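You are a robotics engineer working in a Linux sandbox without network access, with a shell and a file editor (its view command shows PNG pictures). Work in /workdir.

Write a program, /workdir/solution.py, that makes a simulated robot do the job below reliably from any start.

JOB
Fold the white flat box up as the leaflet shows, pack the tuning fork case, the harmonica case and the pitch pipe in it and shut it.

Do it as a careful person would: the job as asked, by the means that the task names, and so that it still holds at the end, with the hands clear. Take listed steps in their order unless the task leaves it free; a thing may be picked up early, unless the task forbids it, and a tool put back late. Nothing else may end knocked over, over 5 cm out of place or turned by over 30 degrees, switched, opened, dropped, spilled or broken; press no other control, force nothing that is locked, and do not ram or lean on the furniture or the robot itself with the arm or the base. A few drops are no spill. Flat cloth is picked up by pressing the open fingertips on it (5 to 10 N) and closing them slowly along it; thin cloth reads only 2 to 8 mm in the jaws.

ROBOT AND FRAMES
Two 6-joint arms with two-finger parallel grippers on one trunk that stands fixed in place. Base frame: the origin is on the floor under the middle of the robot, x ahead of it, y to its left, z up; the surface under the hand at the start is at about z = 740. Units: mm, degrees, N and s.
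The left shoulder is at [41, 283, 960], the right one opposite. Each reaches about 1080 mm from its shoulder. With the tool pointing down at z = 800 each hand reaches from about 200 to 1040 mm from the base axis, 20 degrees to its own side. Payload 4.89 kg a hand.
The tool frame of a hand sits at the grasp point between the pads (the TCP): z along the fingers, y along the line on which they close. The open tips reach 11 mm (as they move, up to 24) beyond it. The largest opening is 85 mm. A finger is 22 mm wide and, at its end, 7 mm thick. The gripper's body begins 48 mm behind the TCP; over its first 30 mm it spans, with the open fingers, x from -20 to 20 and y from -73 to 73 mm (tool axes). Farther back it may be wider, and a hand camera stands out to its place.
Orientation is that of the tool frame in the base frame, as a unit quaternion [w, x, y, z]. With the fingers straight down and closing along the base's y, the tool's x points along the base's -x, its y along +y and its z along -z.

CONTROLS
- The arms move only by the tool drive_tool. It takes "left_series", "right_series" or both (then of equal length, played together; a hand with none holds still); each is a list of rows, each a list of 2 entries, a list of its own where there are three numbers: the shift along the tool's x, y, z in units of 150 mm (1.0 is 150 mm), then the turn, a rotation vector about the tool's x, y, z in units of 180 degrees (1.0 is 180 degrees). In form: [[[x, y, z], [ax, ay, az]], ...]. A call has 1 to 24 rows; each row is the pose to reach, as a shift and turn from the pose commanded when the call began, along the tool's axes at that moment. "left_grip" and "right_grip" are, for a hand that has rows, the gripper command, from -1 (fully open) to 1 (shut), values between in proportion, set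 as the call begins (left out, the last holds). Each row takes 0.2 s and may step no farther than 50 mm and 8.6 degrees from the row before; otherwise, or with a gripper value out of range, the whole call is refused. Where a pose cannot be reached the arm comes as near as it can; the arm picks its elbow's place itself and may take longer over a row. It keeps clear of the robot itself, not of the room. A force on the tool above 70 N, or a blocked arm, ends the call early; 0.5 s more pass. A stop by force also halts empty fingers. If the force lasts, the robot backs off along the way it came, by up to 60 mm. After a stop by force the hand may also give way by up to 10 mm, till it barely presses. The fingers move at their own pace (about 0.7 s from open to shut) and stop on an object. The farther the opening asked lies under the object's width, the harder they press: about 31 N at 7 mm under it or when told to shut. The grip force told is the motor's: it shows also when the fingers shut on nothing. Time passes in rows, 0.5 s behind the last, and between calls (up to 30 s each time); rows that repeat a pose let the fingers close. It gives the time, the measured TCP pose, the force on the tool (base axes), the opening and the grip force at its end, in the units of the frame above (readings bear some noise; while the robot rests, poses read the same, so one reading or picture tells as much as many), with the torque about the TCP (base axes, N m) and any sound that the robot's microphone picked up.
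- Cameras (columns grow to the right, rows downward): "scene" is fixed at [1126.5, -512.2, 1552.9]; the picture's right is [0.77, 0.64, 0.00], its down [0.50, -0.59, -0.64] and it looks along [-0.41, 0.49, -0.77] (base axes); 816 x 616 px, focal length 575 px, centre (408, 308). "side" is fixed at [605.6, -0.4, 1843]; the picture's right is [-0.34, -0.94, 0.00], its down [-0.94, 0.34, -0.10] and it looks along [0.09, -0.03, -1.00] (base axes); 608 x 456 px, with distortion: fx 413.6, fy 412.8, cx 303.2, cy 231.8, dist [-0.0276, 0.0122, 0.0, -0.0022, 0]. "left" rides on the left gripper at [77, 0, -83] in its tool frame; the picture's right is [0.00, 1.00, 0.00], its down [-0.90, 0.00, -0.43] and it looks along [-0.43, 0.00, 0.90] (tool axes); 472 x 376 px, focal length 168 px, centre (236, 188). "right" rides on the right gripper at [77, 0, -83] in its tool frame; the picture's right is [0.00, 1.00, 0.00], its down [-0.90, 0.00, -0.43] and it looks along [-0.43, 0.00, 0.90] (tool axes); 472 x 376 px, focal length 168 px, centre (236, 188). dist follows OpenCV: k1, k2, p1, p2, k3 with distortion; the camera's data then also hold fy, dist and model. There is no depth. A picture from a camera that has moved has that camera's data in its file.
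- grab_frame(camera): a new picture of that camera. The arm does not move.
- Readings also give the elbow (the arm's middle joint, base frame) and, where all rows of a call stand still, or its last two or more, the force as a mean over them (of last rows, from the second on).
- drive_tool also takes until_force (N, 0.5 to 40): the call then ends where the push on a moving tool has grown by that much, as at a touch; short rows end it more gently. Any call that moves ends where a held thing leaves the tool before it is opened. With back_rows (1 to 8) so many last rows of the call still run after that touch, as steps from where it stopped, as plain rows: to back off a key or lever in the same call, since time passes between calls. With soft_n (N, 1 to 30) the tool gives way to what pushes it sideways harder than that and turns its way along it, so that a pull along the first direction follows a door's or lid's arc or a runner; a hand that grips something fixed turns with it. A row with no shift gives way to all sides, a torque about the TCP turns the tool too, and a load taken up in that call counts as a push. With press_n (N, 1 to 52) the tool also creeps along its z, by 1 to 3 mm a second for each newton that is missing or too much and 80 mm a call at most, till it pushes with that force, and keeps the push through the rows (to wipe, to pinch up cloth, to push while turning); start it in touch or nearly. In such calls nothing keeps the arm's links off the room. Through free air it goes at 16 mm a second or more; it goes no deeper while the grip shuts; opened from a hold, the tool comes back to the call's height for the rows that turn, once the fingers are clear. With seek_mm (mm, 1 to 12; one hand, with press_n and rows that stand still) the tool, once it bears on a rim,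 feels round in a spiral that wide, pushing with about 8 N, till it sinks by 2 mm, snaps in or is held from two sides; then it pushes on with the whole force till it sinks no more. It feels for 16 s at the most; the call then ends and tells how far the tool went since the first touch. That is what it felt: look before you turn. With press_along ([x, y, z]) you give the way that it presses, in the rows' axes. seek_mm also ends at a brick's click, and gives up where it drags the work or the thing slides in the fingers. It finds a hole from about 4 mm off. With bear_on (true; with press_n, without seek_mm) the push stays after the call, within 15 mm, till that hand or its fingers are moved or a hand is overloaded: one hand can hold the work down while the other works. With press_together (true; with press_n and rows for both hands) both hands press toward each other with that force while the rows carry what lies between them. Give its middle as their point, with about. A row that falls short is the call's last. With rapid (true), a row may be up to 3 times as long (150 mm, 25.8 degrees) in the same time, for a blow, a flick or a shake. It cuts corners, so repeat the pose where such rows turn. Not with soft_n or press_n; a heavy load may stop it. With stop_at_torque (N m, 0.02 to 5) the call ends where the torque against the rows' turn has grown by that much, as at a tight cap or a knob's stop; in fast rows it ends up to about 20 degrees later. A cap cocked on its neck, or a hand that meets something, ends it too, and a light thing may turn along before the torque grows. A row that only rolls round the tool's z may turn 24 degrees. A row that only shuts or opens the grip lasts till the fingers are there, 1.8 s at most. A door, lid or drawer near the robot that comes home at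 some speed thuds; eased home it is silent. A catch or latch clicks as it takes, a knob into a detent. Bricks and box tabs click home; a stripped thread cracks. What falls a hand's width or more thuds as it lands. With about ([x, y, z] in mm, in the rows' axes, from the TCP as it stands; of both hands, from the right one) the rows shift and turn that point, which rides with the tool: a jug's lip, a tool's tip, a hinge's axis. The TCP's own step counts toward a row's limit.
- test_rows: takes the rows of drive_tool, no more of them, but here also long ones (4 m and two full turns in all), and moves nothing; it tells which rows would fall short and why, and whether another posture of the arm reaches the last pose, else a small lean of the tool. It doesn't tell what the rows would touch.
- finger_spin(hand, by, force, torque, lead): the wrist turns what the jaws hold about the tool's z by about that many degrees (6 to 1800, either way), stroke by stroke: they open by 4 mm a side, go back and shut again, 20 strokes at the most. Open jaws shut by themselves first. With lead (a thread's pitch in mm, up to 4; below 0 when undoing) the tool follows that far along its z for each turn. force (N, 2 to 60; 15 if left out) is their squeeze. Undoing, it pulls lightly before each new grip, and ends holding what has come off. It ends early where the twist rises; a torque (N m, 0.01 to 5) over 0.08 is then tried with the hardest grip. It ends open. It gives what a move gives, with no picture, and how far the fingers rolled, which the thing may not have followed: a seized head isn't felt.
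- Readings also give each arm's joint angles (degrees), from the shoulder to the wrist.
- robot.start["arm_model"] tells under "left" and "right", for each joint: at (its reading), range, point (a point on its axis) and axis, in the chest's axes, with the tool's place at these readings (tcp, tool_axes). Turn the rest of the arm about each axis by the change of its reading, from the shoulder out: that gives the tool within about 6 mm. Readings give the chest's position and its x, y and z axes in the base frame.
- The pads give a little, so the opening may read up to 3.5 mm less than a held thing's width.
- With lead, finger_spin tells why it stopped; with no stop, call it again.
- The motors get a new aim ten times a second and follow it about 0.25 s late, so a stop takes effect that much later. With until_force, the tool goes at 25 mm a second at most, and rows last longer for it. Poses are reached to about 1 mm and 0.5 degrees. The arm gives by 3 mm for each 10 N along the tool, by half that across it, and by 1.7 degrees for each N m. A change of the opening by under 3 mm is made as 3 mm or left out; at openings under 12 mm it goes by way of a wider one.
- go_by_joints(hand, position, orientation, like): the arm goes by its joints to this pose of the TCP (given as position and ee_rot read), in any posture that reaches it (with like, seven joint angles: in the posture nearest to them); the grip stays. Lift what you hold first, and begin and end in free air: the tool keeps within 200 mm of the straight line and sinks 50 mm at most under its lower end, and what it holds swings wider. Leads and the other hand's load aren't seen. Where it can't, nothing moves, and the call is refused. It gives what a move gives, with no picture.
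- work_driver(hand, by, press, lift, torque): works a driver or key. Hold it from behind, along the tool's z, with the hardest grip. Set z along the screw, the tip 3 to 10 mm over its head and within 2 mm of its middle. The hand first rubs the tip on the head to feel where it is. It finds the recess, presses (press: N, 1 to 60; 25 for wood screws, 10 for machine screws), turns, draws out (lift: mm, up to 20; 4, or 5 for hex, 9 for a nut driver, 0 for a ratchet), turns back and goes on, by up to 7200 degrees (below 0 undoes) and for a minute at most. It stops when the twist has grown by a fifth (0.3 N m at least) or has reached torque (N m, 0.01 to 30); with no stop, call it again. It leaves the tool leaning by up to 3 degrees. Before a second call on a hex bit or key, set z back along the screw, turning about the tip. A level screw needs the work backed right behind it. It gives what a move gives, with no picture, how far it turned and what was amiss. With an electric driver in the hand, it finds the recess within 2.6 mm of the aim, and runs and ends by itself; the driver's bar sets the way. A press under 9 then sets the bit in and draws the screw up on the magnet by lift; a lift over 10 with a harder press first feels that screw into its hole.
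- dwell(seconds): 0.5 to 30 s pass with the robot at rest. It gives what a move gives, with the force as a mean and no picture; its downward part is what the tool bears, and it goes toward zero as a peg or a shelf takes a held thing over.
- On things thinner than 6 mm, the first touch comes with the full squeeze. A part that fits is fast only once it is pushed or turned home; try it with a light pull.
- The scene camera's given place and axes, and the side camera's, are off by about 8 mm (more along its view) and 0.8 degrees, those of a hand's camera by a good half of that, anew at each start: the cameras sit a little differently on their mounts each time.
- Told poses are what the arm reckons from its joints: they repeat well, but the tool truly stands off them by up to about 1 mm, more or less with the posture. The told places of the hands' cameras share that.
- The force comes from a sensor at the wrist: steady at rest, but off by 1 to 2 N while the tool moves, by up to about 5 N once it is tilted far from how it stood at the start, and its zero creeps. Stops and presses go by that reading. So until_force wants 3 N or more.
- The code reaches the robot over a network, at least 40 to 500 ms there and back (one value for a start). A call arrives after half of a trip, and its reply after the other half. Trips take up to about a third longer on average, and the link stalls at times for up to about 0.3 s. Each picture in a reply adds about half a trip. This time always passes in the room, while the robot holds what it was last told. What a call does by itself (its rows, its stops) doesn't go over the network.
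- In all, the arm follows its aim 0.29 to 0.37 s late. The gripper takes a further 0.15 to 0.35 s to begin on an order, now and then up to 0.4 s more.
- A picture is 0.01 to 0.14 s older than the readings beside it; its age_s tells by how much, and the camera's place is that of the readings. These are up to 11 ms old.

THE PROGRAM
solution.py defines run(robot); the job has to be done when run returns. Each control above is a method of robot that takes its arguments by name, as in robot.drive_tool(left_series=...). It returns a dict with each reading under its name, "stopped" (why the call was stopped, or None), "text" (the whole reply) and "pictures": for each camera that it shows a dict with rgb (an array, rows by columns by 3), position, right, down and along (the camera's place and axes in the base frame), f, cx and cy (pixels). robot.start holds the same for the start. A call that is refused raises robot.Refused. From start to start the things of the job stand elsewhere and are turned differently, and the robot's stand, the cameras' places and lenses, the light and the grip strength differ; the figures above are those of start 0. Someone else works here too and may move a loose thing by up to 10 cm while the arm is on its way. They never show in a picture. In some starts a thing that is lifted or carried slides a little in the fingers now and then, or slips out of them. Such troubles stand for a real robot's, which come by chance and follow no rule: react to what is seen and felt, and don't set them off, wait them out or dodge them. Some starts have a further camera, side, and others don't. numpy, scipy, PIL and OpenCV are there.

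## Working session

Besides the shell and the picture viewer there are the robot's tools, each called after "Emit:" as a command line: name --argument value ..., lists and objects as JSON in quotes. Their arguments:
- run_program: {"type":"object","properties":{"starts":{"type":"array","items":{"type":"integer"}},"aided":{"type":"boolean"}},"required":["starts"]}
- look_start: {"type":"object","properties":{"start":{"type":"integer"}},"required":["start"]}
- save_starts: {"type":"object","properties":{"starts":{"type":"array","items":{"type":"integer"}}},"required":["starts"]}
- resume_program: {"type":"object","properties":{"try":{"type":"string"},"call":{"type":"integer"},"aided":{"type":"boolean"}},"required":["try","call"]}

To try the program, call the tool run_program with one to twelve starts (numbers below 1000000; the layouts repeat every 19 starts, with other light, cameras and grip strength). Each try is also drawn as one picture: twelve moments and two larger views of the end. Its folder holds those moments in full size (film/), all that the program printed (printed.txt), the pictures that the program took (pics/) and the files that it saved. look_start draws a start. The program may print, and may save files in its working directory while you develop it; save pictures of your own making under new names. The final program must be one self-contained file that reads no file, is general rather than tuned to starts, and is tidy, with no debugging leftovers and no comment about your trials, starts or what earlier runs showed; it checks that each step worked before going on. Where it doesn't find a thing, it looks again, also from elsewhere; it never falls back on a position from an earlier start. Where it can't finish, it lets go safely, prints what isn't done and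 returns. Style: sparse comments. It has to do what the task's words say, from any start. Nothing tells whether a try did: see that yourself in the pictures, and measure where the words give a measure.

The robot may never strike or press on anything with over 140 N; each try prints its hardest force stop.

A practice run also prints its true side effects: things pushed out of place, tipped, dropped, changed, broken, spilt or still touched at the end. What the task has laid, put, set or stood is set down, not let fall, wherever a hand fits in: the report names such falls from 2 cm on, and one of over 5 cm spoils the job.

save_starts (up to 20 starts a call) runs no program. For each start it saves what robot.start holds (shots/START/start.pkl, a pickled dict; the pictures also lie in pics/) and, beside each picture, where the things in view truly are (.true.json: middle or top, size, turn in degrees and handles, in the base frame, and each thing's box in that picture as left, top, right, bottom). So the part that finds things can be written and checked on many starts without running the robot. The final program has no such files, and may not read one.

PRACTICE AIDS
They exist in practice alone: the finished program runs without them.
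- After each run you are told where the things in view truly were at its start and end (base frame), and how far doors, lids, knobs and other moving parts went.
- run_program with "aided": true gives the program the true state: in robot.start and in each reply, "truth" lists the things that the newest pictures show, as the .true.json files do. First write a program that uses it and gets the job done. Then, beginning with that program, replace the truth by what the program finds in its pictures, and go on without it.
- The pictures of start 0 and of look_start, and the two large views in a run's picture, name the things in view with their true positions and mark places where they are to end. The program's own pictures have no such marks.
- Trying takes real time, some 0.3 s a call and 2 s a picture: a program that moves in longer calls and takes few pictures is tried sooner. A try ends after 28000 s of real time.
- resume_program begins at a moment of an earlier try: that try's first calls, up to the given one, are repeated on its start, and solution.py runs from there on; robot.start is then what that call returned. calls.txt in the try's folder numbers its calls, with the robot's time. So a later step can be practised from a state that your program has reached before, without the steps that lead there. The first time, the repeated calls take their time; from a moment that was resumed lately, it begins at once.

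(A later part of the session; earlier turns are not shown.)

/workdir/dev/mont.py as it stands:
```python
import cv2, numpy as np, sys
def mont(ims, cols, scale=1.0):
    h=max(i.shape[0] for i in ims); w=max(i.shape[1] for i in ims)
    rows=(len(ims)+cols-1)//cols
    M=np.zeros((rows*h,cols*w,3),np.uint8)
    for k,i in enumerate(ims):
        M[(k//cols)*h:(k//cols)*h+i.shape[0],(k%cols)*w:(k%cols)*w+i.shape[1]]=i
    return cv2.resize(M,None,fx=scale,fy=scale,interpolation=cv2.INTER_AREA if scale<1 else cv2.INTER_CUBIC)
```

View /workdir/dev/m1.png

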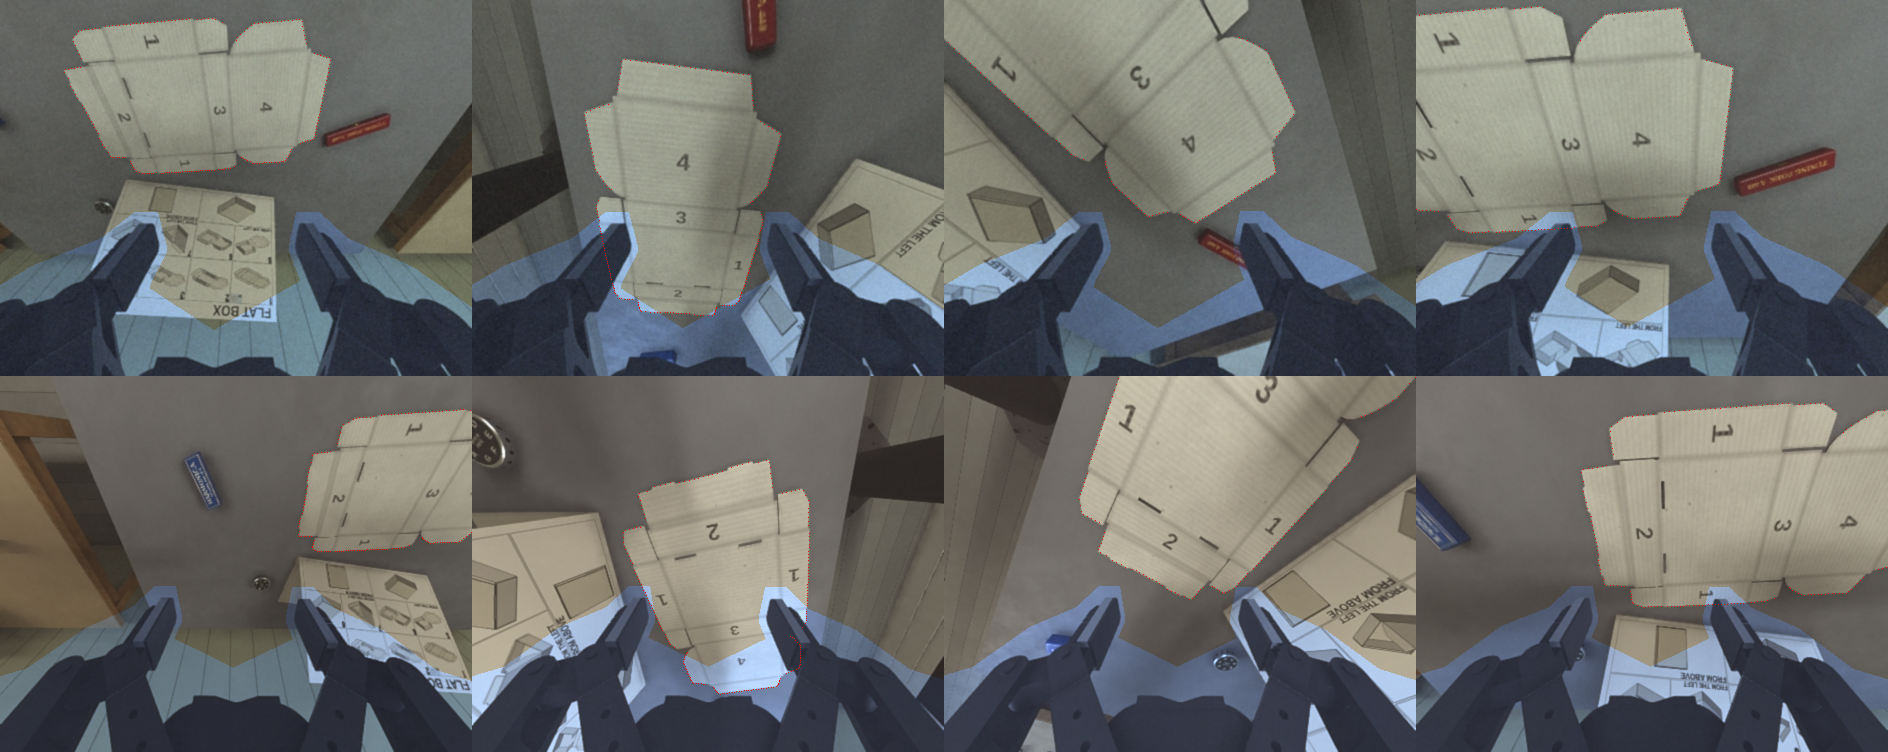

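```bash
cd /workdir; ls; ls dev; wc -l dev/*.py; cat dev/core.py
```

```text
dev
pics
runs
shots
solution.py
start0
aid.py
b.sh
blank.npy
cal.pkl
collect.py
core.py
e1.py
geo.py
hand.py
kin.py
l1.png
lib0.py
m1.png
m2.png
mech.py
mech_v1.py
mock.py
mont.py
old_pinch_roll.txt
poses.json
rect.py
t1.py
t2.py
tv.py
v.py
vision.py
   34 dev/aid.py
   22 dev/collect.py
  151 dev/core.py
   40 dev/e1.py
   22 dev/geo.py
   19 dev/hand.py
   54 dev/kin.py
   49 dev/lib0.py
  240 dev/mech.py
  198 dev/mech_v1.py
   42 dev/mock.py
    8 dev/mont.py
   41 dev/rect.py
    9 dev/t1.py
   21 dev/t2.py
   24 dev/tv.py
   13 dev/v.py
  184 dev/vision.py
 1171 total
import numpy as np, cv2
from scipy.optimize import least_squares
from scipy.spatial.transform import Rotation as Ro
np.set_printoptions(precision=1, suppress=True, linewidth=160)

TABLE = 740.0
CARD = 2.8
UP = np.array([0., 0., 1.])
HANDS = ('left', 'right')
GIVE = np.array([0.15, 0.15, 0.3])


def vec(*a):
    return np.array(a, float)


def unit(a):
    return a / np.linalg.norm(a)


def sin(deg):
    return np.sin(np.radians(deg))


def cos(deg):
    return np.cos(np.radians(deg))


def tip_reach(width):
    """How far the fingertips reach beyond the TCP at an opening."""
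    return np.sqrt(57.1 ** 2 - (width / 2 - 4.9) ** 2) * 0.95 - 29.85


class Frame:
    """Axes on the table: u away from the robot, v from the front wall to the lid."""

    def __init__(self, xy, heading, side=1):
        self.o = vec(xy[0], xy[1], TABLE)
        self.heading, self.side = heading, side
        self.axes = np.array([[cos(heading), -sin(heading) * side, 0],
                              [sin(heading), cos(heading) * side, 0], [0, 0, 1]])

    def at(self, u, v, z=0.0):
        return self.o + self.axes @ vec(u, v, z)

    def dir(self, u, v, z=0.0):
        return self.axes @ vec(u, v, z)

    def local(self, p):
        return (np.asarray(p) - self.o) @ self.axes

    def hand(self, camera=(-1, 0), lean=(0, 0)):
        """Tool axes with the camera towards (u, v) and the wrist leaning by (u, v) degrees."""
        z = -unit(self.dir(*np.tan(np.radians(lean)), 1))
        y = unit(np.cross(z, self.dir(*camera)))
        return np.column_stack([np.cross(y, z), y, z])


def tip_pose(point, R, width=0.0, towards=None):
    """Pose with the fingertips' lowest point, or their leading edge, at a point."""
    mid = R[:, 2] * tip_reach(width)
    corners = np.array([[x, y, 0] for x in (-11, 11) for y in (-width / 2 - 7, width / 2 + 7)]) @ R.T
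    p = point - mid - UP * corners[:, 2].min()
    if towards is not None:
        p = p - towards * (corners @ towards).max()
    return p, R


class Arms:
    """Absolute poses on top of drive_tool's relative rows."""

    def __init__(self, robot):
        self.robot, self.last = robot, robot.start
        self.aim = {h: self.pose(h) for h in HANDS}
        self.short, self.unsure = False, set()
        self.calls = 0

    def pose(self, hand):
        w, x, y, z = self.last[hand + '_ee_rot']
        return vec(*self.last[hand + '_position']), Ro.from_quat([x, y, z, w]).as_matrix()

    def force(self, hand):
        return vec(*self.last[hand + '_ft_force'])

    def width(self, hand):
        return self.last[hand + '_width']

    def _rows(self, ways, step, turn):
        rows, prev = {h: [] for h in ways}, dict(self.aim)
        for i in range(max(map(len, ways.values()))):
            goal = {h: w[min(i, len(w) - 1)] for h, w in ways.items()}
            spin = {h: Ro.from_matrix(prev[h][1].T @ goal[h][1]).as_rotvec() for h in ways}
            n = max(max(np.linalg.norm(goal[h][0] - prev[h][0]) / step,
                        np.degrees(np.linalg.norm(spin[h])) / turn) for h in ways)
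            n = max(1, int(np.ceil(n - 1e-6)))
            for h in ways:
                p, R = prev[h]
                rows[h] += [(p + (goal[h][0] - p) * k / n, R @ Ro.from_rotvec(spin[h] * k / n).as_matrix())
                            for k in range(1, n + 1)]
            prev.update(goal)
        return rows

    def move(self, ways, step=45.0, turn=8.4, grip=None, along=None, **options):
        """Drives hands through lists of poses; False if stopped or out of reach."""
        rows = self._rows(ways, step, turn)
        for first in range(0, max(map(len, rows.values())), 24):
            args = dict(options)
            for h in rows:
                p0, R0 = self.aim[h]
                args[h + '_series'] = [[(R0.T @ (p - p0) / 150).tolist(),
                                        (Ro.from_matrix(R0.T @ R).as_rotvec() / np.pi).tolist()]
                                       for p, R in rows[h][first:first + 24]]
                if grip and h in grip:
                    args[h + '_grip'] = float(np.clip(1 - 2 * grip[h] / 85, -1, 1))
                if along is not None:
                    args['press_along'] = (R0.T @ along).tolist()
            self.last = self.robot.drive_tool(**args)
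            self.calls += 1
            self.short = 'out of reach' in self.last['text']
            for h in rows:
                self.aim[h] = rows[h][first:first + 24][-1]
            self.note()
            for h in rows:
                self._follow(h, options)
            if self.last['stopped'] or self.short:
                return False
        return True

    def _follow(self, hand, options):
        """Stops and presses shift the commanded pose, so it is taken from the readings where they show it."""
        p, R = self.pose(hand)
        load = R.T @ self.force(hand)
        halted = self.short or self.last['stopped']
        if halted or 'press_n' in options:
            self.unsure.add(hand)
        if halted and 'until_force' not in options:
            self.aim[hand] = p, R
        elif np.linalg.norm(load) < 2:
            self.aim[hand] = p, R
            self.unsure.discard(hand)
        elif hand in self.unsure:
            self.aim[hand] = p - R @ (load * GIVE), self.aim[hand][1]

    def go(self, hand, *poses, grip=None, **options):
        return self.move({hand: poses}, grip=None if grip is None else {hand: grip}, **options)

    def shifted(self, hand, by):
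        return self.aim[hand][0] + by, self.aim[hand][1]

    def note(self):
        pass
```

```bash
cd /workdir; cat dev/mech.py
```

```text
DRY=False
HALF=1.4
class Failed(Exception): pass
ITEMS={'tuning fork case':(30,20,(-14,52),0),'harmonica case':(34,24,(-31,-26),0),'pitch pipe':(54,18,(54,2),-25)}
class Job:
    def __init__(s,robot):
        s.a=AidArms(robot); s.a.unsure=set(HANDS)
        for c in ('scene','left','right','side'):
            if 'white flat box' not in s.a.T: s.a.look(c)
        s.box=s.a.true_frame()
        s.F,s.L=('right','left') if s.box.side==1 else ('left','right')
    def relocate(s):
        if not DRY: s.box=s.a.true_frame()
    def st(s,tag,*h): s.a.st(tag,s.box,*h)
    def way(s,hand,pose,z=85):
        p,R=s.a.aim[hand]; top=TABLE+z+24
        return [(vec(*p[:2],max(p[2],top)),R),(vec(*pose[0][:2],max(pose[0][2],top)),pose[1]),pose]
    def drag(s,goal):
        a,b=s.a,s.box
        def poses(f,z): return {s.F:tip_pose(f.at(0,-40,z),f.hand(lean=(-8,-12))),s.L:tip_pose(f.at(20,230,z),f.hand(lean=(-8,12)))}
        a.move({h:s.way(h,p)[1:] for h,p in poses(b,6).items()},grip={s.F:0,s.L:0})
        a.move({h:[a.aim[h]]*6 for h in HANDS},press_n=12)
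        z={h:a.aim[h][0][2]-p[0][2] for h,p in poses(b,0).items()}
        fs=[Frame(b.o+(goal.o-b.o)*t,b.heading+(goal.heading-b.heading)*t,b.side) for t in np.linspace(0,1,7)[1:]]
        a.move({h:[poses(f,z[h])[h] for f in fs] for h in HANDS},step=8,press_n=12); s.box=goal; s.st('dragged',s.F,s.L)
        a.move({h:[a.shifted(h,UP*30)] for h in HANDS},step=15); s.relocate()
    def rise(s,z=85): s.a.move({h:s.way(h,s.a.aim[h],z)[:1] for h in HANDS})
    def station(s,poses,grip,z=85):
        s.rise(z); ways={}
        for h,p in poses.items():
            w=s.way(h,p,z); back=s.box.dir(0,-1 if h==s.F else 1)*45
            ways[h]=[(w[0][0]+back,w[0][1]),(w[1][0]+back,w[1][1]),w[1],w[2]]
        s.a.move(ways,grip=grip)
    def press(s,hand,force):
        s.a.go(hand,*[s.a.aim[hand]]*6,press_n=force,along=-UP,bear_on=True)
    def holding(s,hand,u,v,lean=22): return tip_pose(s.box.at(u,v,8),s.box.hand(lean=(0,-lean if hand==s.F else lean)))
    def fold(s,hand,name,hinge,d,L,hpose,N=18,top=178,first=None,curl=1.,below=10):
        a,b=s.a,s.box; holder=s.L if hand==s.F else s.F
        R=b.hand((-1,0) if abs(d@b.dir(1,0))>.5 else (0,-1 if hand==s.F else 1))
        start=lambda z: tip_pose(hinge-d*(L+6)+UP*z,R,0,d)
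        arc=lambda r,al: d*r*(1-cos(al))+UP*r*sin(al)
        s.station({holder:hpose,hand:start(4)},{holder:0,hand:0}); s.press(holder,40)
        a.go(hand,a.shifted(hand,-UP*7),step=2,until_force=4)
        low=a.aim[hand][0][2]; sink=1.5+max(0,-d[0])*N*.15
        a.go(hand,*[a.shifted(hand,-UP*sink)]*6,press_n=N,along=d)
        off=(a.pose(hand)[0]-start(0)[0])@d-6
        p0=a.aim[hand][0]; p0=vec(*p0[:2],low); r=first or L
        a.go(hand,*[(p0+arc(r,al),R) for al in (5,10,15,20,25,30,34,38,38,32,26,21,17)],press_n=N,along=d)
        if not DRY: hinge=hinge+d*off
        a.go(hand,a.shifted(hand,-d*8),start(10),start(3),step=10); a.angle(name); s.st('creased %.1f'%off,hand)
        a.go(hand,*[a.aim[hand]]*5,press_n=7,along=d)
        p0=a.aim[hand][0]; r=L*curl; a0=np.degrees(np.arcsin(10/r))
        a.go(hand,*[(p0+arc(r,al)-arc(r,a0),R) for al in np.linspace(a0,50,int(r/8)+2)[1:]],press_n=8,along=d)
        a.angle(name); s.st('lifted',hand)
        def P(al):
            if al<=90: q=-d*(L*cos(al)+HALF*sin(al))+UP*(HALF+L*sin(al)-HALF*cos(al)-below)
            else: r=L-below; q=-d*(r*cos(al)+HALF*sin(al))+UP*(HALF+r*sin(al)-HALF*cos(al))
            return tip_pose(hinge+q,R,0,d)
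        a.go(hand,*[P(al) for al in np.linspace(58,top,13 if top>150 else 6)],P(top),P(top),step=20); s.st('top',hand)
        a.go(hand,*[P(al) for al in np.linspace(top,65 if top>150 else 40,6)[1:]]); a.angle(name); s.st('rest',hand)
    def name(s,sg,part): return ('right ' if sg*s.box.side>0 else 'left ')+part
    def sides(s):
        for sg in (-1,1):
            b=s.box
            s.fold(s.F,s.name(sg,'side'),b.at(sg*96.5,-25),b.dir(-sg,0),48.2,s.holding(s.L,-sg*45,30,25)); s.relocate()
    def ears(s):
        a=s.a; W=50
        for end,hand,other in ((-1,s.F,s.L),(1,s.L,s.F)):
            for sg in (-1,1):
                b=s.box; R=b.hand((0,end)); hinge=b.at(sg*96.5,end*78.3,22)
                def P(al):
                    t=b.dir(-sg*sin(al),end*cos(al)); n=b.dir(sg*cos(al),end*sin(al))
                    return tip_pose(hinge+t*38+n*(HALF+4.5*abs(cos(al))+11*abs(sin(al)))+b.dir(sg,0)*(W/2+3.5),R,W)
                if sg<0: s.station({other:s.holding(other,0,-end*30),hand:P(-65)},{other:0,hand:W}); s.press(other,20)
                else: a.go(hand,*s.way(hand,P(-65),60),grip=W)
                name=s.name(sg,'front ear' if end<0 else 'back ear')
                sweep=[P(al) for al in np.linspace(-50,118,12)]
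                if end<0 and s.EAR:
                    a.go(hand,*sweep,tip_pose(hinge+b.dir(-sg*16.5,-end*35),R,W))
                    a.go(hand,a.aim[hand],grip=36); a.angle(name); s.st('ear',hand)
                    a.go(hand,P(118),P(95),P(75),(P(75)[0]+UP*42,R),step=20,grip=W)
                elif end<0:
                    a.go(hand,*sweep,P(118))
                    a.go(hand,P(95),P(70),(P(70)[0]+UP*42,R),step=20)
                else:
                    a.go(hand,*sweep,tip_pose(hinge+b.dir(-sg*2,-end*35),R,W))
                    a.go(hand,a.aim[hand],grip=0); s.st('w%.1f'%a.width(hand),hand)
                    a.go(hand,a.aim[hand],grip=24)
                    a.go(hand,a.shifted(hand,UP*42),step=15)
            s.relocate()
    def front(s):
        a,F=s.a,s.F
        for k in range(3):
            b=s.box
            s.fold(F,'front wall',b.at(0,-81.5),b.dir(0,1),102.1,s.holding(s.L,0,62,38),N=22,top=98,first=56,curl=.8,below=20)
            def H(fw,wt,out=0):
                e=lambda al: b.dir(0,-cos(al),sin(al))
                return b.at(0,-81.5,HALF)+48.2*e(fw)+(3+24.2+out)*e(fw+wt),b.hand(lean=(0,fw+wt-90))
            a.go(F,a.shifted(F,b.dir(0,-25,35)),H(42,10,70),grip=46)
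            a.go(F,H(42,10),step=15); a.go(F,a.aim[F],grip=0); s.st('w%.1f'%a.width(F),F)
            if DRY or a.width(F)>1.5: break
        else: raise Failed('front')
        a.go(F,H(41,35),H(40,65),H(36,97),step=10); s.st('bend w%.1f'%a.width(F),F)
        a.go(F,H(38,70),H(40,48),step=10)
        a.go(F,a.aim[F],grip=26); a.go(F,H(40,48,70)); a.angle('inner wall'); s.st('rest',F)
    def C(s,v,z,lean=0,u=0):
        """The closed fingertip's outer corner at (v, z)."""
        R=s.box.hand((0,-1),(0,lean)); return s.box.at(u,v,z)-R@vec(11,0,tip_reach(0)),R
    def roll(s):
        a,F,C=s.a,s.F,s.C
        a.go(F,C(-190,110),C(-180,73),grip=0)
        over=[(-84,69),(-72,57),(-68,50),(-59,50),(-52,48)]
        a.go(F,*[C(*q) for q in [(-140,73),(-107,77)]+over],step=7); s.st('over',F)
        for k in range(5):
            a.go(F,*[C(*q) for q in [(-70,58),(-84,69),(-90,71)]],step=7)
            a.go(F,*[C(*q) for q in over],step=6); s.st('over',F)
            a.go(F,C(-49,41),step=6); s.st('down',F)
            if a.force(F)[2]>14: continue
            a.go(F,C(-51,31,3),step=6); s.st('in',F)
            if a.force(F)[2]<18: break
        else: raise Failed('jam')
    def tuck(s):
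        a,F,C=s.a,s.F,s.C
        a.go(F,C(-52,18,6),C(-54,5.5,6),step=6); s.press(s.L,52)
        a.go(F,C(-62,5,6),C(-68,5,6),C(-74,5.5,6),C(-79,6,6),step=3); s.st('tuck',F)
        for v in (-82,-85,-88,-91):
            a.go(F,C(v,6,6),step=1.5); s.st('tuck',F)
            if 'click' in a.last['text'] or a.force(F)@s.box.dir(0,1)>28: break
        s.clicked='click' in a.last['text']
        a.go(F,C(-66,8,6),C(-62,62),step=15)
    def seat(s):
        a,F,C=s.a,s.F,s.C
        a.go(F,C(-84,62),C(-84,55))
        for f in (15,25,35,48):
            a.go(F,*[a.aim[F]]*6,press_n=f,along=-UP); s.st('seat',F)
            if DRY or s.clicked or 'click' in a.last['text']: break
        else: raise Failed('seat')
        a.go(F,C(-84,85)); a.angle('inner wall'); a.angle('wall top'); s.st('free',F); s.relocate()
    def wings(s):
        for sg in (-1,1):
            b=s.box
            s.fold(s.L,s.name(sg,'lid wing'),b.at(sg*92,225),b.dir(-sg,0),40,s.holding(s.F,-sg*40,170,20)); s.relocate()
        b=s.box
        s.fold(s.L,'lid flap',b.at(0,282.6),b.dir(0,-1),39.4,s.holding(s.F,0,150,20),top=s.FLAP); s.relocate()
    def park(s,hand): return vec(600,330 if hand=='left' else -330,960),Frame((0,0),0,1).hand()
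    def pack(s):
        a=s.a; s.rise(); a.move({h:[s.park(h)] for h in HANDS})
        for name,(w,h,spot,turn) in ITEMS.items():
            a.look('scene'); s.relocate(); b=s.box
            if name not in a.fresh: a.look('side')
            hand='left' if a.T[name]['centre'][1]>0 else 'right'
            def pick(z):
                t=a.T[name]; f=Frame(t['centre'],0 if name=='pitch pipe' else (t['yaw']+90)%180-90,1); return tip_pose(f.at(0,0,z),f.hand(),w)
            put=lambda z: tip_pose(b.at(*spot,7.8+z),b.hand((-cos(turn),-sin(turn))),w)
            for k in range(6):
                a.go(hand,*s.way(hand,pick(70),70)[:2],grip=w+26); was=pick(70)[0]; a.look(hand)
                if np.linalg.norm(pick(70)[0]-was)>3: continue
                a.go(hand,pick(5),step=20)
                a.go(hand,a.aim[hand],grip=w-8); s.st('got%.1f'%a.width(hand),hand)
                if (DRY or a.width(hand)>w-4) and a.go(hand,*s.way(hand,put(4),66),step=30): break
                a.look('scene')
            a.go(hand,put(-3),step=2,until_force=4)
            a.go(hand,a.aim[hand],grip=w+7)
            a.go(hand,a.shifted(hand,UP*80),s.park(hand),step=30)
        a.look('scene'); print({n:s.box.local(a.T[n]['centre']) for n in ITEMS})
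    def lid_point(s,back,lid,r,out=0):
        """A point r along the lid and out from its outer face, and the lid's direction."""
        b=s.box; t=b.dir(0,cos(back+lid),sin(back+lid)); n=b.dir(0,sin(back+lid),-cos(back+lid))
        return b.at(0,81.5+48.1*cos(back),HALF+48.1*sin(back))+t*r+n*out
    def raise_lid(s):
        a,F,L=s.a,s.F,s.L; s.relocate(); b=s.box
        def H(al,flap,out=0):
            R=b.hand(lean=(0,90-al-flap)); return s.lid_point(al,0,153)-R[:,2]*(tip_reach(3)+21+out),R
        wall=tip_pose(b.at(0,-78.1,18),b.hand(),10); rest=s.FLAP*.56-7
        s.station({F:wall,L:H(0,rest,35)},{F:30,L:42}); a.look(L); s.st('over',L); a.go(L,H(0,rest),step=15); a.look(L); s.st('round',L)
        a.move({h:[a.aim[h]] for h in HANDS},grip={F:0,L:0}); s.st('w%.1f %.1f'%(a.width(F),a.width(L)),F,L)
        a.go(L,*[H(al,rest-al*.42) for al in np.linspace(0,72,12)[1:]]); a.look('scene'); s.st('lid up',F,L)
        a.go(L,H(60,42),H(48,55),H(38,66)); a.look('scene'); s.st('down',L)
        a.go(L,a.aim[L],grip=30); a.go(L,H(38,66,45)); a.angle('back wall'); s.st('rest',L)
    def touch(s,point,normal,R,ys,width=0):
        corners=np.array([[x,y,tip_reach(width)] for x in (-11,11) for y in ys])@R.T
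        corner=corners[np.argmin(corners@normal)]; across=s.box.dir(1,0)
        return point-corner+across*(corner@across),R
    def S(s,be,r):
        b=s.box
        return s.touch(s.lid_point(90,be,r,HALF),b.dir(0,cos(be),sin(be)),b.hand(lean=(0,25)),(-42.5*s.ysign(),-49.5*s.ysign()),85)
    def ysign(s): return np.sign(s.box.hand()[:,1]@s.box.dir(0,1))
    def Q(s,v,z,lean):
        b=s.box; return s.touch(b.at(0,v,z),b.dir(0,-1),b.hand(lean=(0,-lean)),(-7,7))
    def turn_lid(s):
        a,F,L,b=s.a,s.F,s.L,s.box; Q=s.Q
        def K(v,z,lean=36,turn=0): return s.touch(b.at(0,v,z),b.dir(0,1),b.hand((-sin(turn),cos(turn)),(0,lean)),(-7,7) if turn else (0,))
        def arc(al,r=180,**k): return K(81.5+r*cos(al),r*sin(al),**k)
        a.go(L,K(320,170,20),K(310,19),grip=0)
        a.go(L,*[arc(al) for al in range(6,55,8)],step=20); a.look('scene'); s.st('54',L)
        R0,R1=a.aim[L][1],b.hand(lean=(0,25)); spin=Ro.from_matrix(R0.T@R1).as_rotvec()
        way=[]
        for t in np.linspace(0,1,7)[1:]:
            R=R0@Ro.from_rotvec(spin*t).as_matrix(); al,r=54+14*t,178
            way.append((b.at(0,81.5+r*cos(al)+9,r*sin(al)-4)-R[:,2]*tip_reach(0),R))
        a.go(L,*way,step=20); a.look('scene'); s.st('68',F,L)
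        a.go(L,a.shifted(L,R1[:,2]*20),grip=85,step=4); a.look('scene'); s.st('open',F,L)
        a.go(L,s.S(2,110),s.S(10,98),s.S(18,88),step=15); a.look('scene'); s.st('18',F,L)
        a.go(F,a.aim[F],grip=26)
        a.go(F,a.shifted(F,UP*45),a.shifted(F,UP*45+b.dir(0,-70)))
        a.go(F,Q(-110,60,60),Q(-95,38,60),Q(-84,38,60),grip=0)
        a.go(L,*[s.S(be,max(78,88-(be-18)*.4)) for be in range(24,73,6)],step=10); a.look('scene'); s.st('72',F,L)
    def shut(s):
        a,F,L,b=s.a,s.F,s.L,s.box; Q=s.Q
        def G(be,flap,r=20):
            p=b.local(s.lid_point(86,be+4.5,153)+b.dir(0,-sin(be+flap),cos(be+flap))*r+b.dir(0,cos(be+flap),sin(be+flap))*HALF)
            return Q(p[1]+1.5,p[2],25)
        a.go(F,Q(-130,45,55),Q(-130,110,35),Q(-95,112,25),G(72,35))
        a.go(F,*[G(72,f) for f in range(45,106,10)],step=5); a.look(F); s.st('pushed',F,L)
        a.move({L:[s.S(be,r) for be,r in ((75,77.2),(79,76))],F:[G(75,104,19),G(79,100,15)]},step=3); a.look(F); s.st('79',F,L)
        a.go(F,Q(-84,64,25),Q(-90,95,25),step=10); a.look(F); s.st('in',F,L)
        a.go(F,Q(-48,95,25),Q(-48,86,25)); a.go(F,Q(-48,44,25),step=3,until_force=14); a.look('scene'); s.st('home',F,L)
        a.go(F,*[a.aim[F]]*6,press_n=25,along=-UP); a.look('scene'); s.st('pressed',F,L)
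        a.go(F,Q(-48,100,25),step=10); a.look('scene'); s.st('F off',L)
        a.go(L,a.shifted(L,b.dir(0,8,10)),a.shifted(L,b.dir(0,15,70)),step=10); a.look('scene'); a.angle('back wall'); s.st('free',L)
        a.move({h:[s.park(h)] for h in HANDS})
        for k in range(2):
            s.a.last=a.robot.dwell(seconds=5); a.look('scene'); a.angle('lid'); a.angle('back wall'); s.st('later')

STAGES='drag sides ears front roll tuck seat wings pack raise_lid turn_lid shut'.split()
FROM,TO='drag','shut'
def run(robot):
    j=Job(robot); j.EAR,j.FLAP=1,115
    if FROM=='shut': j.box=Frame(j.box.at(0,3.6),j.box.heading,j.box.side)
    try:
        for n in STAGES[STAGES.index(FROM):STAGES.index(TO)+1]:
            print('==',n,j.a.calls)
            j.a.show=('front wall','wall top','inner wall','left side','right side','left front ear','right front ear') if n in('front','bend','roll','tuck','seat') else ('lid','back wall','lid flap','left lid wing','right lid wing','left back ear','right back ear') if n in ('wings','pack','raise_lid','turn_lid','shut') else ()
            if n=='drag':
                x,y={626:(630,-95),747:(657,-50),755:(680,-40),651:(612,50),616:(554,70),789:(675,55)}[int(j.a.T['white flat box']['centre'][0])]
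                for k in range(3):
                    if np.hypot(*(j.box.o[:2]-(x,y)))>8 or abs(j.box.heading)>2: j.drag(Frame((x,y),0,j.box.side))
            else: getattr(j,n)()
    except Failed as e:
        print('FAIL',e); j.a.look()
```

```bash
cd /workdir; cat dev/vision.py; cat dev/aid.py; cat dev/tv.py
```

```text
# Free edges of the blank's u > 0 half, in order from the front wall to the lid.
OUTLINE = {
    'front': [(0, -183.6), (33, -183.6), None, (39, -186.5), (68, -186.5), None, (74, -183.6), (91, -183.6),
              (93.8, -146)],
    'side': [(103, -139), (133, -139), (143, -119), (143, -82), None, (144.7, -75), (144.7, 75), None,
             (143, 82), (143, 113), (135, 129)],
    'wing': [(111, 145.5), (118, 153), (132, 178), (132, 259), (97, 273.4)],
    'flap': [(86, 287), (76, 322), (0, 322)],
}


def edge_points(corners, height, mirror=1, spacing=6.0):
    """Rows of (u, v, z, outward u, outward v) along a chain of corners."""
    rows = []
    for a, b in zip(corners, corners[1:]):
        if a and b:
            a, b = vec(*a), vec(*b)
            length = np.linalg.norm(b - a)
            along = (b - a) / length
            rows += [[*(a + along * t), height, along[1], -along[0]]
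                     for t in np.linspace(3, length - 3, max(2, int(length / spacing)))]
    return np.array(rows) * [mirror, 1, 1, mirror, 1]


def flat_edges(parts):
    return np.vstack([edge_points(OUTLINE[name], CARD, sign) for name, sign in parts])


WHOLE = [(name, sign) for name in OUTLINE for sign in (-1, 1)]


class View:
    """A hand camera's picture with the hand's own fingers blanked out."""

    def __init__(self, hand, picture, tool, width, mounts):
        self.hand, self.mounts = hand, mounts
        self.told = vec(*picture['position'])
        self.told_axes = np.column_stack([picture[k] for k in ('right', 'down', 'along')])
        self.focal, self.centre = picture['f'], vec(picture['cx'], picture['cy']) - 0.5
        self.rgb = cv2.GaussianBlur(np.asarray(picture['rgb'], np.float32), (0, 0), 0.6)
        self.blind = np.zeros(self.rgb.shape[:2], np.uint8)
        self._blank_fingers(tool, width)
        self._channels = {}

    def _blank_fingers(self, tool, width):
        tip = tip_reach(width)
        for sign in (-1, 1):
            slices = [(tip + 1, 13, -1, 9), (tip - 20, 13, -1, 13), (tip - 38, 17, -4, 24),
                      (-48, 21, -width / 2, 68 - width / 2), (-75, 42, -width / 2, 76 - width / 2)]
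            rings = [[(x, sign * (width / 2 + y), z) for x in (-half, half) for y in (inner, outer)]
                     for z, half, inner, outer in slices]
            for a, b in zip(rings, rings[1:]):
                pixels = self.project(tool[0] + np.array(a + b) @ tool[1].T)
                cv2.fillConvexPoly(self.blind, cv2.convexHull(np.int32(pixels)), 1)
        self.blind = cv2.dilate(self.blind, np.ones((7, 7), np.uint8))

    def place(self, mount=None):
        mount = self.mounts[self.hand] if mount is None else mount
        turn = Ro.from_rotvec(np.radians(mount[3:6])).as_matrix()
        return self.told + self.told_axes @ mount[:3], self.told_axes @ turn

    def project(self, points):
        origin, axes = self.place()
        p = (points - origin) @ axes
        return p[..., :2] / np.maximum(p[..., 2:], 1) * self.focal + self.centre

    def cast(self, pixels, heights, mount=None):
        """Where the rays through pixels meet heights above the table."""
        origin, axes = self.place(mount)
        rays = np.column_stack([(pixels - self.centre) / self.focal, np.ones(len(pixels))]) @ axes.T
        return origin + rays * ((TABLE + heights - origin[2]) / rays[:, 2])[:, None]

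    def channel(self, name):
        if name not in self._channels:
            r, g, b = np.moveaxis(self.rgb / np.median(self.rgb[self.blind == 0], axis=0), 2, 0) + 0.08
            light = np.log((r + g + b) / 3)
            if name == 'light':
                image = light
            elif name == 'dark':
                image = -light
            elif name == 'red':
                image = np.clip(np.log(r / g) - 1.5 * np.maximum(np.log(g / b), 0), 0, 0.4)
            elif name == 'blue':
                image = np.clip(np.log(b / r), 0, 0.5)
            elif name == 'busy':
                image = cv2.GaussianBlur(np.abs(light - cv2.GaussianBlur(light, (0, 0), 1.5)), (0, 0), 1) * 4
            else:
                image = light + 3 * np.log(b / g)
            self._channels[name] = np.where(self.blind, np.nan, image).astype(np.float32)
        return self._channels[name]

    def read(self, name, points):
        pixels = np.clip(self.project(points), -9, 9999).astype(np.float32)
        return cv2.remap(self.channel(name), pixels, None, cv2.INTER_LINEAR, borderValue=float('nan'))


def search(views, name, edges, low, high, yaws, cell=5.0, gap=10.0):
    """Best pose on a grid at which the channel steps down across the edges, with its score from 0 to 1."""
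    pad = int(np.linalg.norm(edges[:, :2], axis=1).max() / cell) + 2
    nx, ny = (np.subtract(high, low) / cell).astype(int) + 1
    x, y = np.meshgrid(low[0] + cell * np.arange(-pad, nx + pad), low[1] + cell * np.arange(-pad, ny + pad),
                       indexing='ij')
    steps = {}

    def step(height, octant):
        if (height, octant) not in steps:
            grid = np.dstack([x, y, np.full_like(x, TABLE + height)])
            out = vec(cos(octant * 22.5), sin(octant * 22.5), 0) * gap
            drop = np.array([v.read(name, grid - out) - v.read(name, grid + out) for v in views])
            steps[height, octant] = (np.nansum(np.clip(drop / 0.3, -1, 1), axis=0)
                                     / np.maximum(np.isfinite(drop).sum(axis=0), 1))
        return steps[height, octant]

    best = -1, None
    for yaw in yaws:
        turn = Frame((0, 0), yaw).axes[:2, :2]
        cells = np.rint(edges[:, :2] @ turn.T / cell).astype(int) + pad
        octants = np.rint((np.degrees(np.arctan2(edges[:, 4], edges[:, 3])) + yaw) / 22.5).astype(int) % 16
        score = sum(step(z, k)[i:i + nx, j:j + ny] for (i, j), z, k in zip(cells, edges[:, 2], octants))
        i, j = np.unravel_index(score.argmax(), score.shape)
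        if score[i, j] / len(edges) > best[0]:
            best = score[i, j] / len(edges), Frame(vec(*low) + cell * vec(i, j), yaw)
    return best


def trace(view, name, frame, edges, span):
    """Pixels of the channel's steepest drop across each edge point; which were visible, and which had a drop."""
    points = frame.o + edges[:, :3] @ frame.axes.T
    outward = edges[:, 3:5] @ frame.axes[:, :2].T
    scale = np.linalg.norm(view.project(points + outward) - view.project(points), axis=1)
    pitch = np.clip(0.25 / np.maximum(scale, 1e-3), 0.1, 1.2)
    reach = np.ceil(span / pitch) + 2
    n = int(reach.max()) + 6
    offsets = np.arange(-n, n + 1)
    profile = view.read(name, points[:, None] + outward[:, None] * (pitch[:, None] * offsets)[..., None])
    drop = profile[:, :-8] - profile[:, 8:]
    offsets = offsets[4:-4]
    inside = np.abs(offsets) <= reach[:, None]
    visible = (np.isfinite(drop) | ~inside).all(axis=1) & (scale > 0.25)
    drop = np.nan_to_num(drop)
    peak = np.where(inside, drop * (1 - 0.3 * np.abs(offsets) / reach[:, None]), -1).argmax(axis=1)
    top = drop[np.arange(len(drop)), peak]
    weight = np.maximum(drop - top[:, None] / 2, 0) * (np.abs(offsets - offsets[peak][:, None]) <= 8)
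    shift = weight @ offsets / (weight.sum(axis=1) + 1e-9) * pitch
    return view.project(points + outward * shift[:, None]), visible, visible & (top > 0.07), scale


def fit(views, name, edges, frame, spans=(8, 4, 2), mounts=None):
    """Refines a pose on the pictures' edges; gives it with the share of visible edge points that agree.

    edges is an array or a function of (view, frame). With mounts, the cameras' mounting errors are refined too.
    """
    for span in spans:
        found, shown = [], 0
        for view in views:
            model = edges(view, frame) if callable(edges) else edges
            pixels, visible, good, scale = trace(view, name, frame, model, span)
            found.append((view, pixels[good], model[good], scale[good]))
            shown += visible.sum()
        if sum(len(f[1]) for f in found) < 12:
            return frame, 0.0

        def moved(x):
            return Frame(frame.o[:2] + x[:2], frame.heading + x[2], frame.side)

        def misses(x):
            pose, out = moved(x), []
            for view, pixels, model, scale in found:
                mount = x[3:].reshape(2, 7)[HANDS.index(view.hand)] if mounts else view.mounts[view.hand]
                seen = pose.local(view.cast(pixels, model[:, 2], mount))
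                out.append(((seen[:, :2] - model[:, :2]) * model[:, 3:5]).sum(axis=1) * scale - mount[6])
            return np.concatenate(out)

        start = np.concatenate([np.zeros(3)] + [mounts[h] for h in HANDS if mounts])
        leeway = np.array([50, 50, 20] + ([6, 6, 6, 0.5, 0.5, 0.5, 0.3] * 2 if mounts else []))
        x = least_squares(lambda x: np.r_[misses(x), x / leeway * 0.3], start, loss='cauchy',
                          f_scale=max(0.4, span / 8), x_scale=leeway).x
        agree = (np.abs(misses(x)) < 1.0).sum()
        frame = moved(x)
        if mounts:
            mounts.update(zip(HANDS, x[3:].reshape(2, 7)))
    return frame, agree / shown
DEBUG=()
class AidArms(Arms):
    def __init__(s,robot):
        s.show=(); s.T={}; s.fresh=set(); Arms.__init__(s,robot); s.take(robot.start); s.base=0
    def take(s,r):
        s.fresh=set()
        for t in r.get('truth') or []:
            n=t['name'].replace('white flat box ',''); s.T[n]=t; s.fresh.add(n)
    def note(s):
        s.take(s.last)
        odd=[l for l in s.last['text'].split('\n') if not l.startswith(('left_','right_','time','chest','stops so far','left joints allow','right joints allow')) and 'as much as was asked' not in l]
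        if DEBUG: print('   #%d'%s.calls,[(h[0],s.aim[h][0].round(1).tolist(),s.pose(h)[0].tolist(),s.force(h).tolist(),s.width(h)) for h in DEBUG],s.unsure,s.last['stopped'])
        if odd: print('  ! #%d'%s.calls,[l[:130] for l in odd])
    def look(s,cam='scene'):
        g=s.robot.grab_frame(camera=cam); s.calls+=1; s.take(g); return g
    def angle(s,name):
        for cam in ('left','right','scene','side'):
            if name in s.fresh: break
            s.look(cam)
        if name not in s.fresh: print('  stale',name)
        return s.T[name]['now'] if name in s.T else 0
    def ang(s): return ' '.join('%s%s%.0f'%(''.join(w[0] for w in n.split()) if ' ' in n else n,'=' if n in s.fresh else '~',t['now']) for n,t in sorted(s.T.items()) if 'now' in t and abs(t['now'])>.5 and (n in s.show or not s.show))
    def true_frame(s):
        b=s.T['white flat box']; c=vec(*b['centre'][:2]); a=b['yaw']
        loc={'lid flap':282.6,'lid':129.6,'inner wall':-136.5,'wall top':-129.7,'front wall':-81.5,'back wall':81.5}
        flat=lambda n: n in s.fresh and abs(s.T[n]['pivot'][2]-741.4)<1.5
        pts=[(0,c)]+[(v,vec(*s.T[n]['pivot'][:2])) for n,v in loc.items() if flat(n)]
        if np.ptp([v for v,_ in pts])>200:
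            k,c=np.polyfit([v for v,_ in pts],np.array([p for _,p in pts]),1); a=np.degrees(np.arctan2(-k[0],k[1]))
        side=1 if abs(a)<90 else -1
        return Frame(c,a if side==1 else (a+360)%360-180,side)
    def st(s,tag,box,*hands):
        f=s.true_frame()
        print('%-9s #%d t%.0f'%(tag,s.calls,s.last['time']),*['%s%s F%s'%(h[0],box.local(s.pose(h)[0]),s.force(h)@box.axes) for h in hands],'|',s.ang(),'d%s %.1f'%(box.local(f.o)[:2],f.heading-box.heading))
import sys,json,glob,pickle,time; sys.path.insert(0,'/workdir/dev')
exec(open('/workdir/dev/core.py').read()); exec(open('/workdir/dev/vision.py').read())
from mont import mont
def truth(s):
    T={}
    for f in glob.glob(f'/workdir/shots/{s%19}/pics/*.true.json'):
        for t in json.load(open(f))['things']: T[t['name']]=t
    return T
def start_views(s):
    d=pickle.load(open(f'/workdir/shots/{s}/start.pkl','rb')); M={h:np.zeros(7) for h in HANDS}; V=[]
    for h in HANDS:
        w,x,y,z=d[h+'_ee_rot']; V.append(View(h,d['pictures'][h],(vec(*d[h+'_position']),Ro.from_quat([x,y,z,w]).as_matrix()),d[h+'_width'],M))
    return V,M
def draw(v,frame=None,edges=None,sc=1):
    im=v.rgb[...,::-1].copy(); im[v.blind>0]*=np.float32([1.6,1.2,1]); im=cv2.resize(np.clip(im,0,255).astype(np.uint8),None,fx=sc,fy=sc,interpolation=cv2.INTER_CUBIC)
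    if frame is not None:
        e=edges(v,frame) if callable(edges) else edges
        for q in v.project(frame.o+e[:,:3]@frame.axes.T): cv2.circle(im,tuple(int(round(k)) for k in np.clip((q+.5)*sc-.5,-99,9999)),0 if sc==1 else 1,(0,0,255),-1)
    return im
DATA=[0,7,20,22,24,25,27,29,33,35,36,37]
def data(s,M=None):
    D=pickle.load(open(f'/workdir/runs/032_start{s}/views.pkl','rb')); M=M or {h:np.zeros(7) for h in HANDS}
    V={k:View(*v,M) for k,v in D.items() if isinstance(k,tuple)}
    return D,V,M
```

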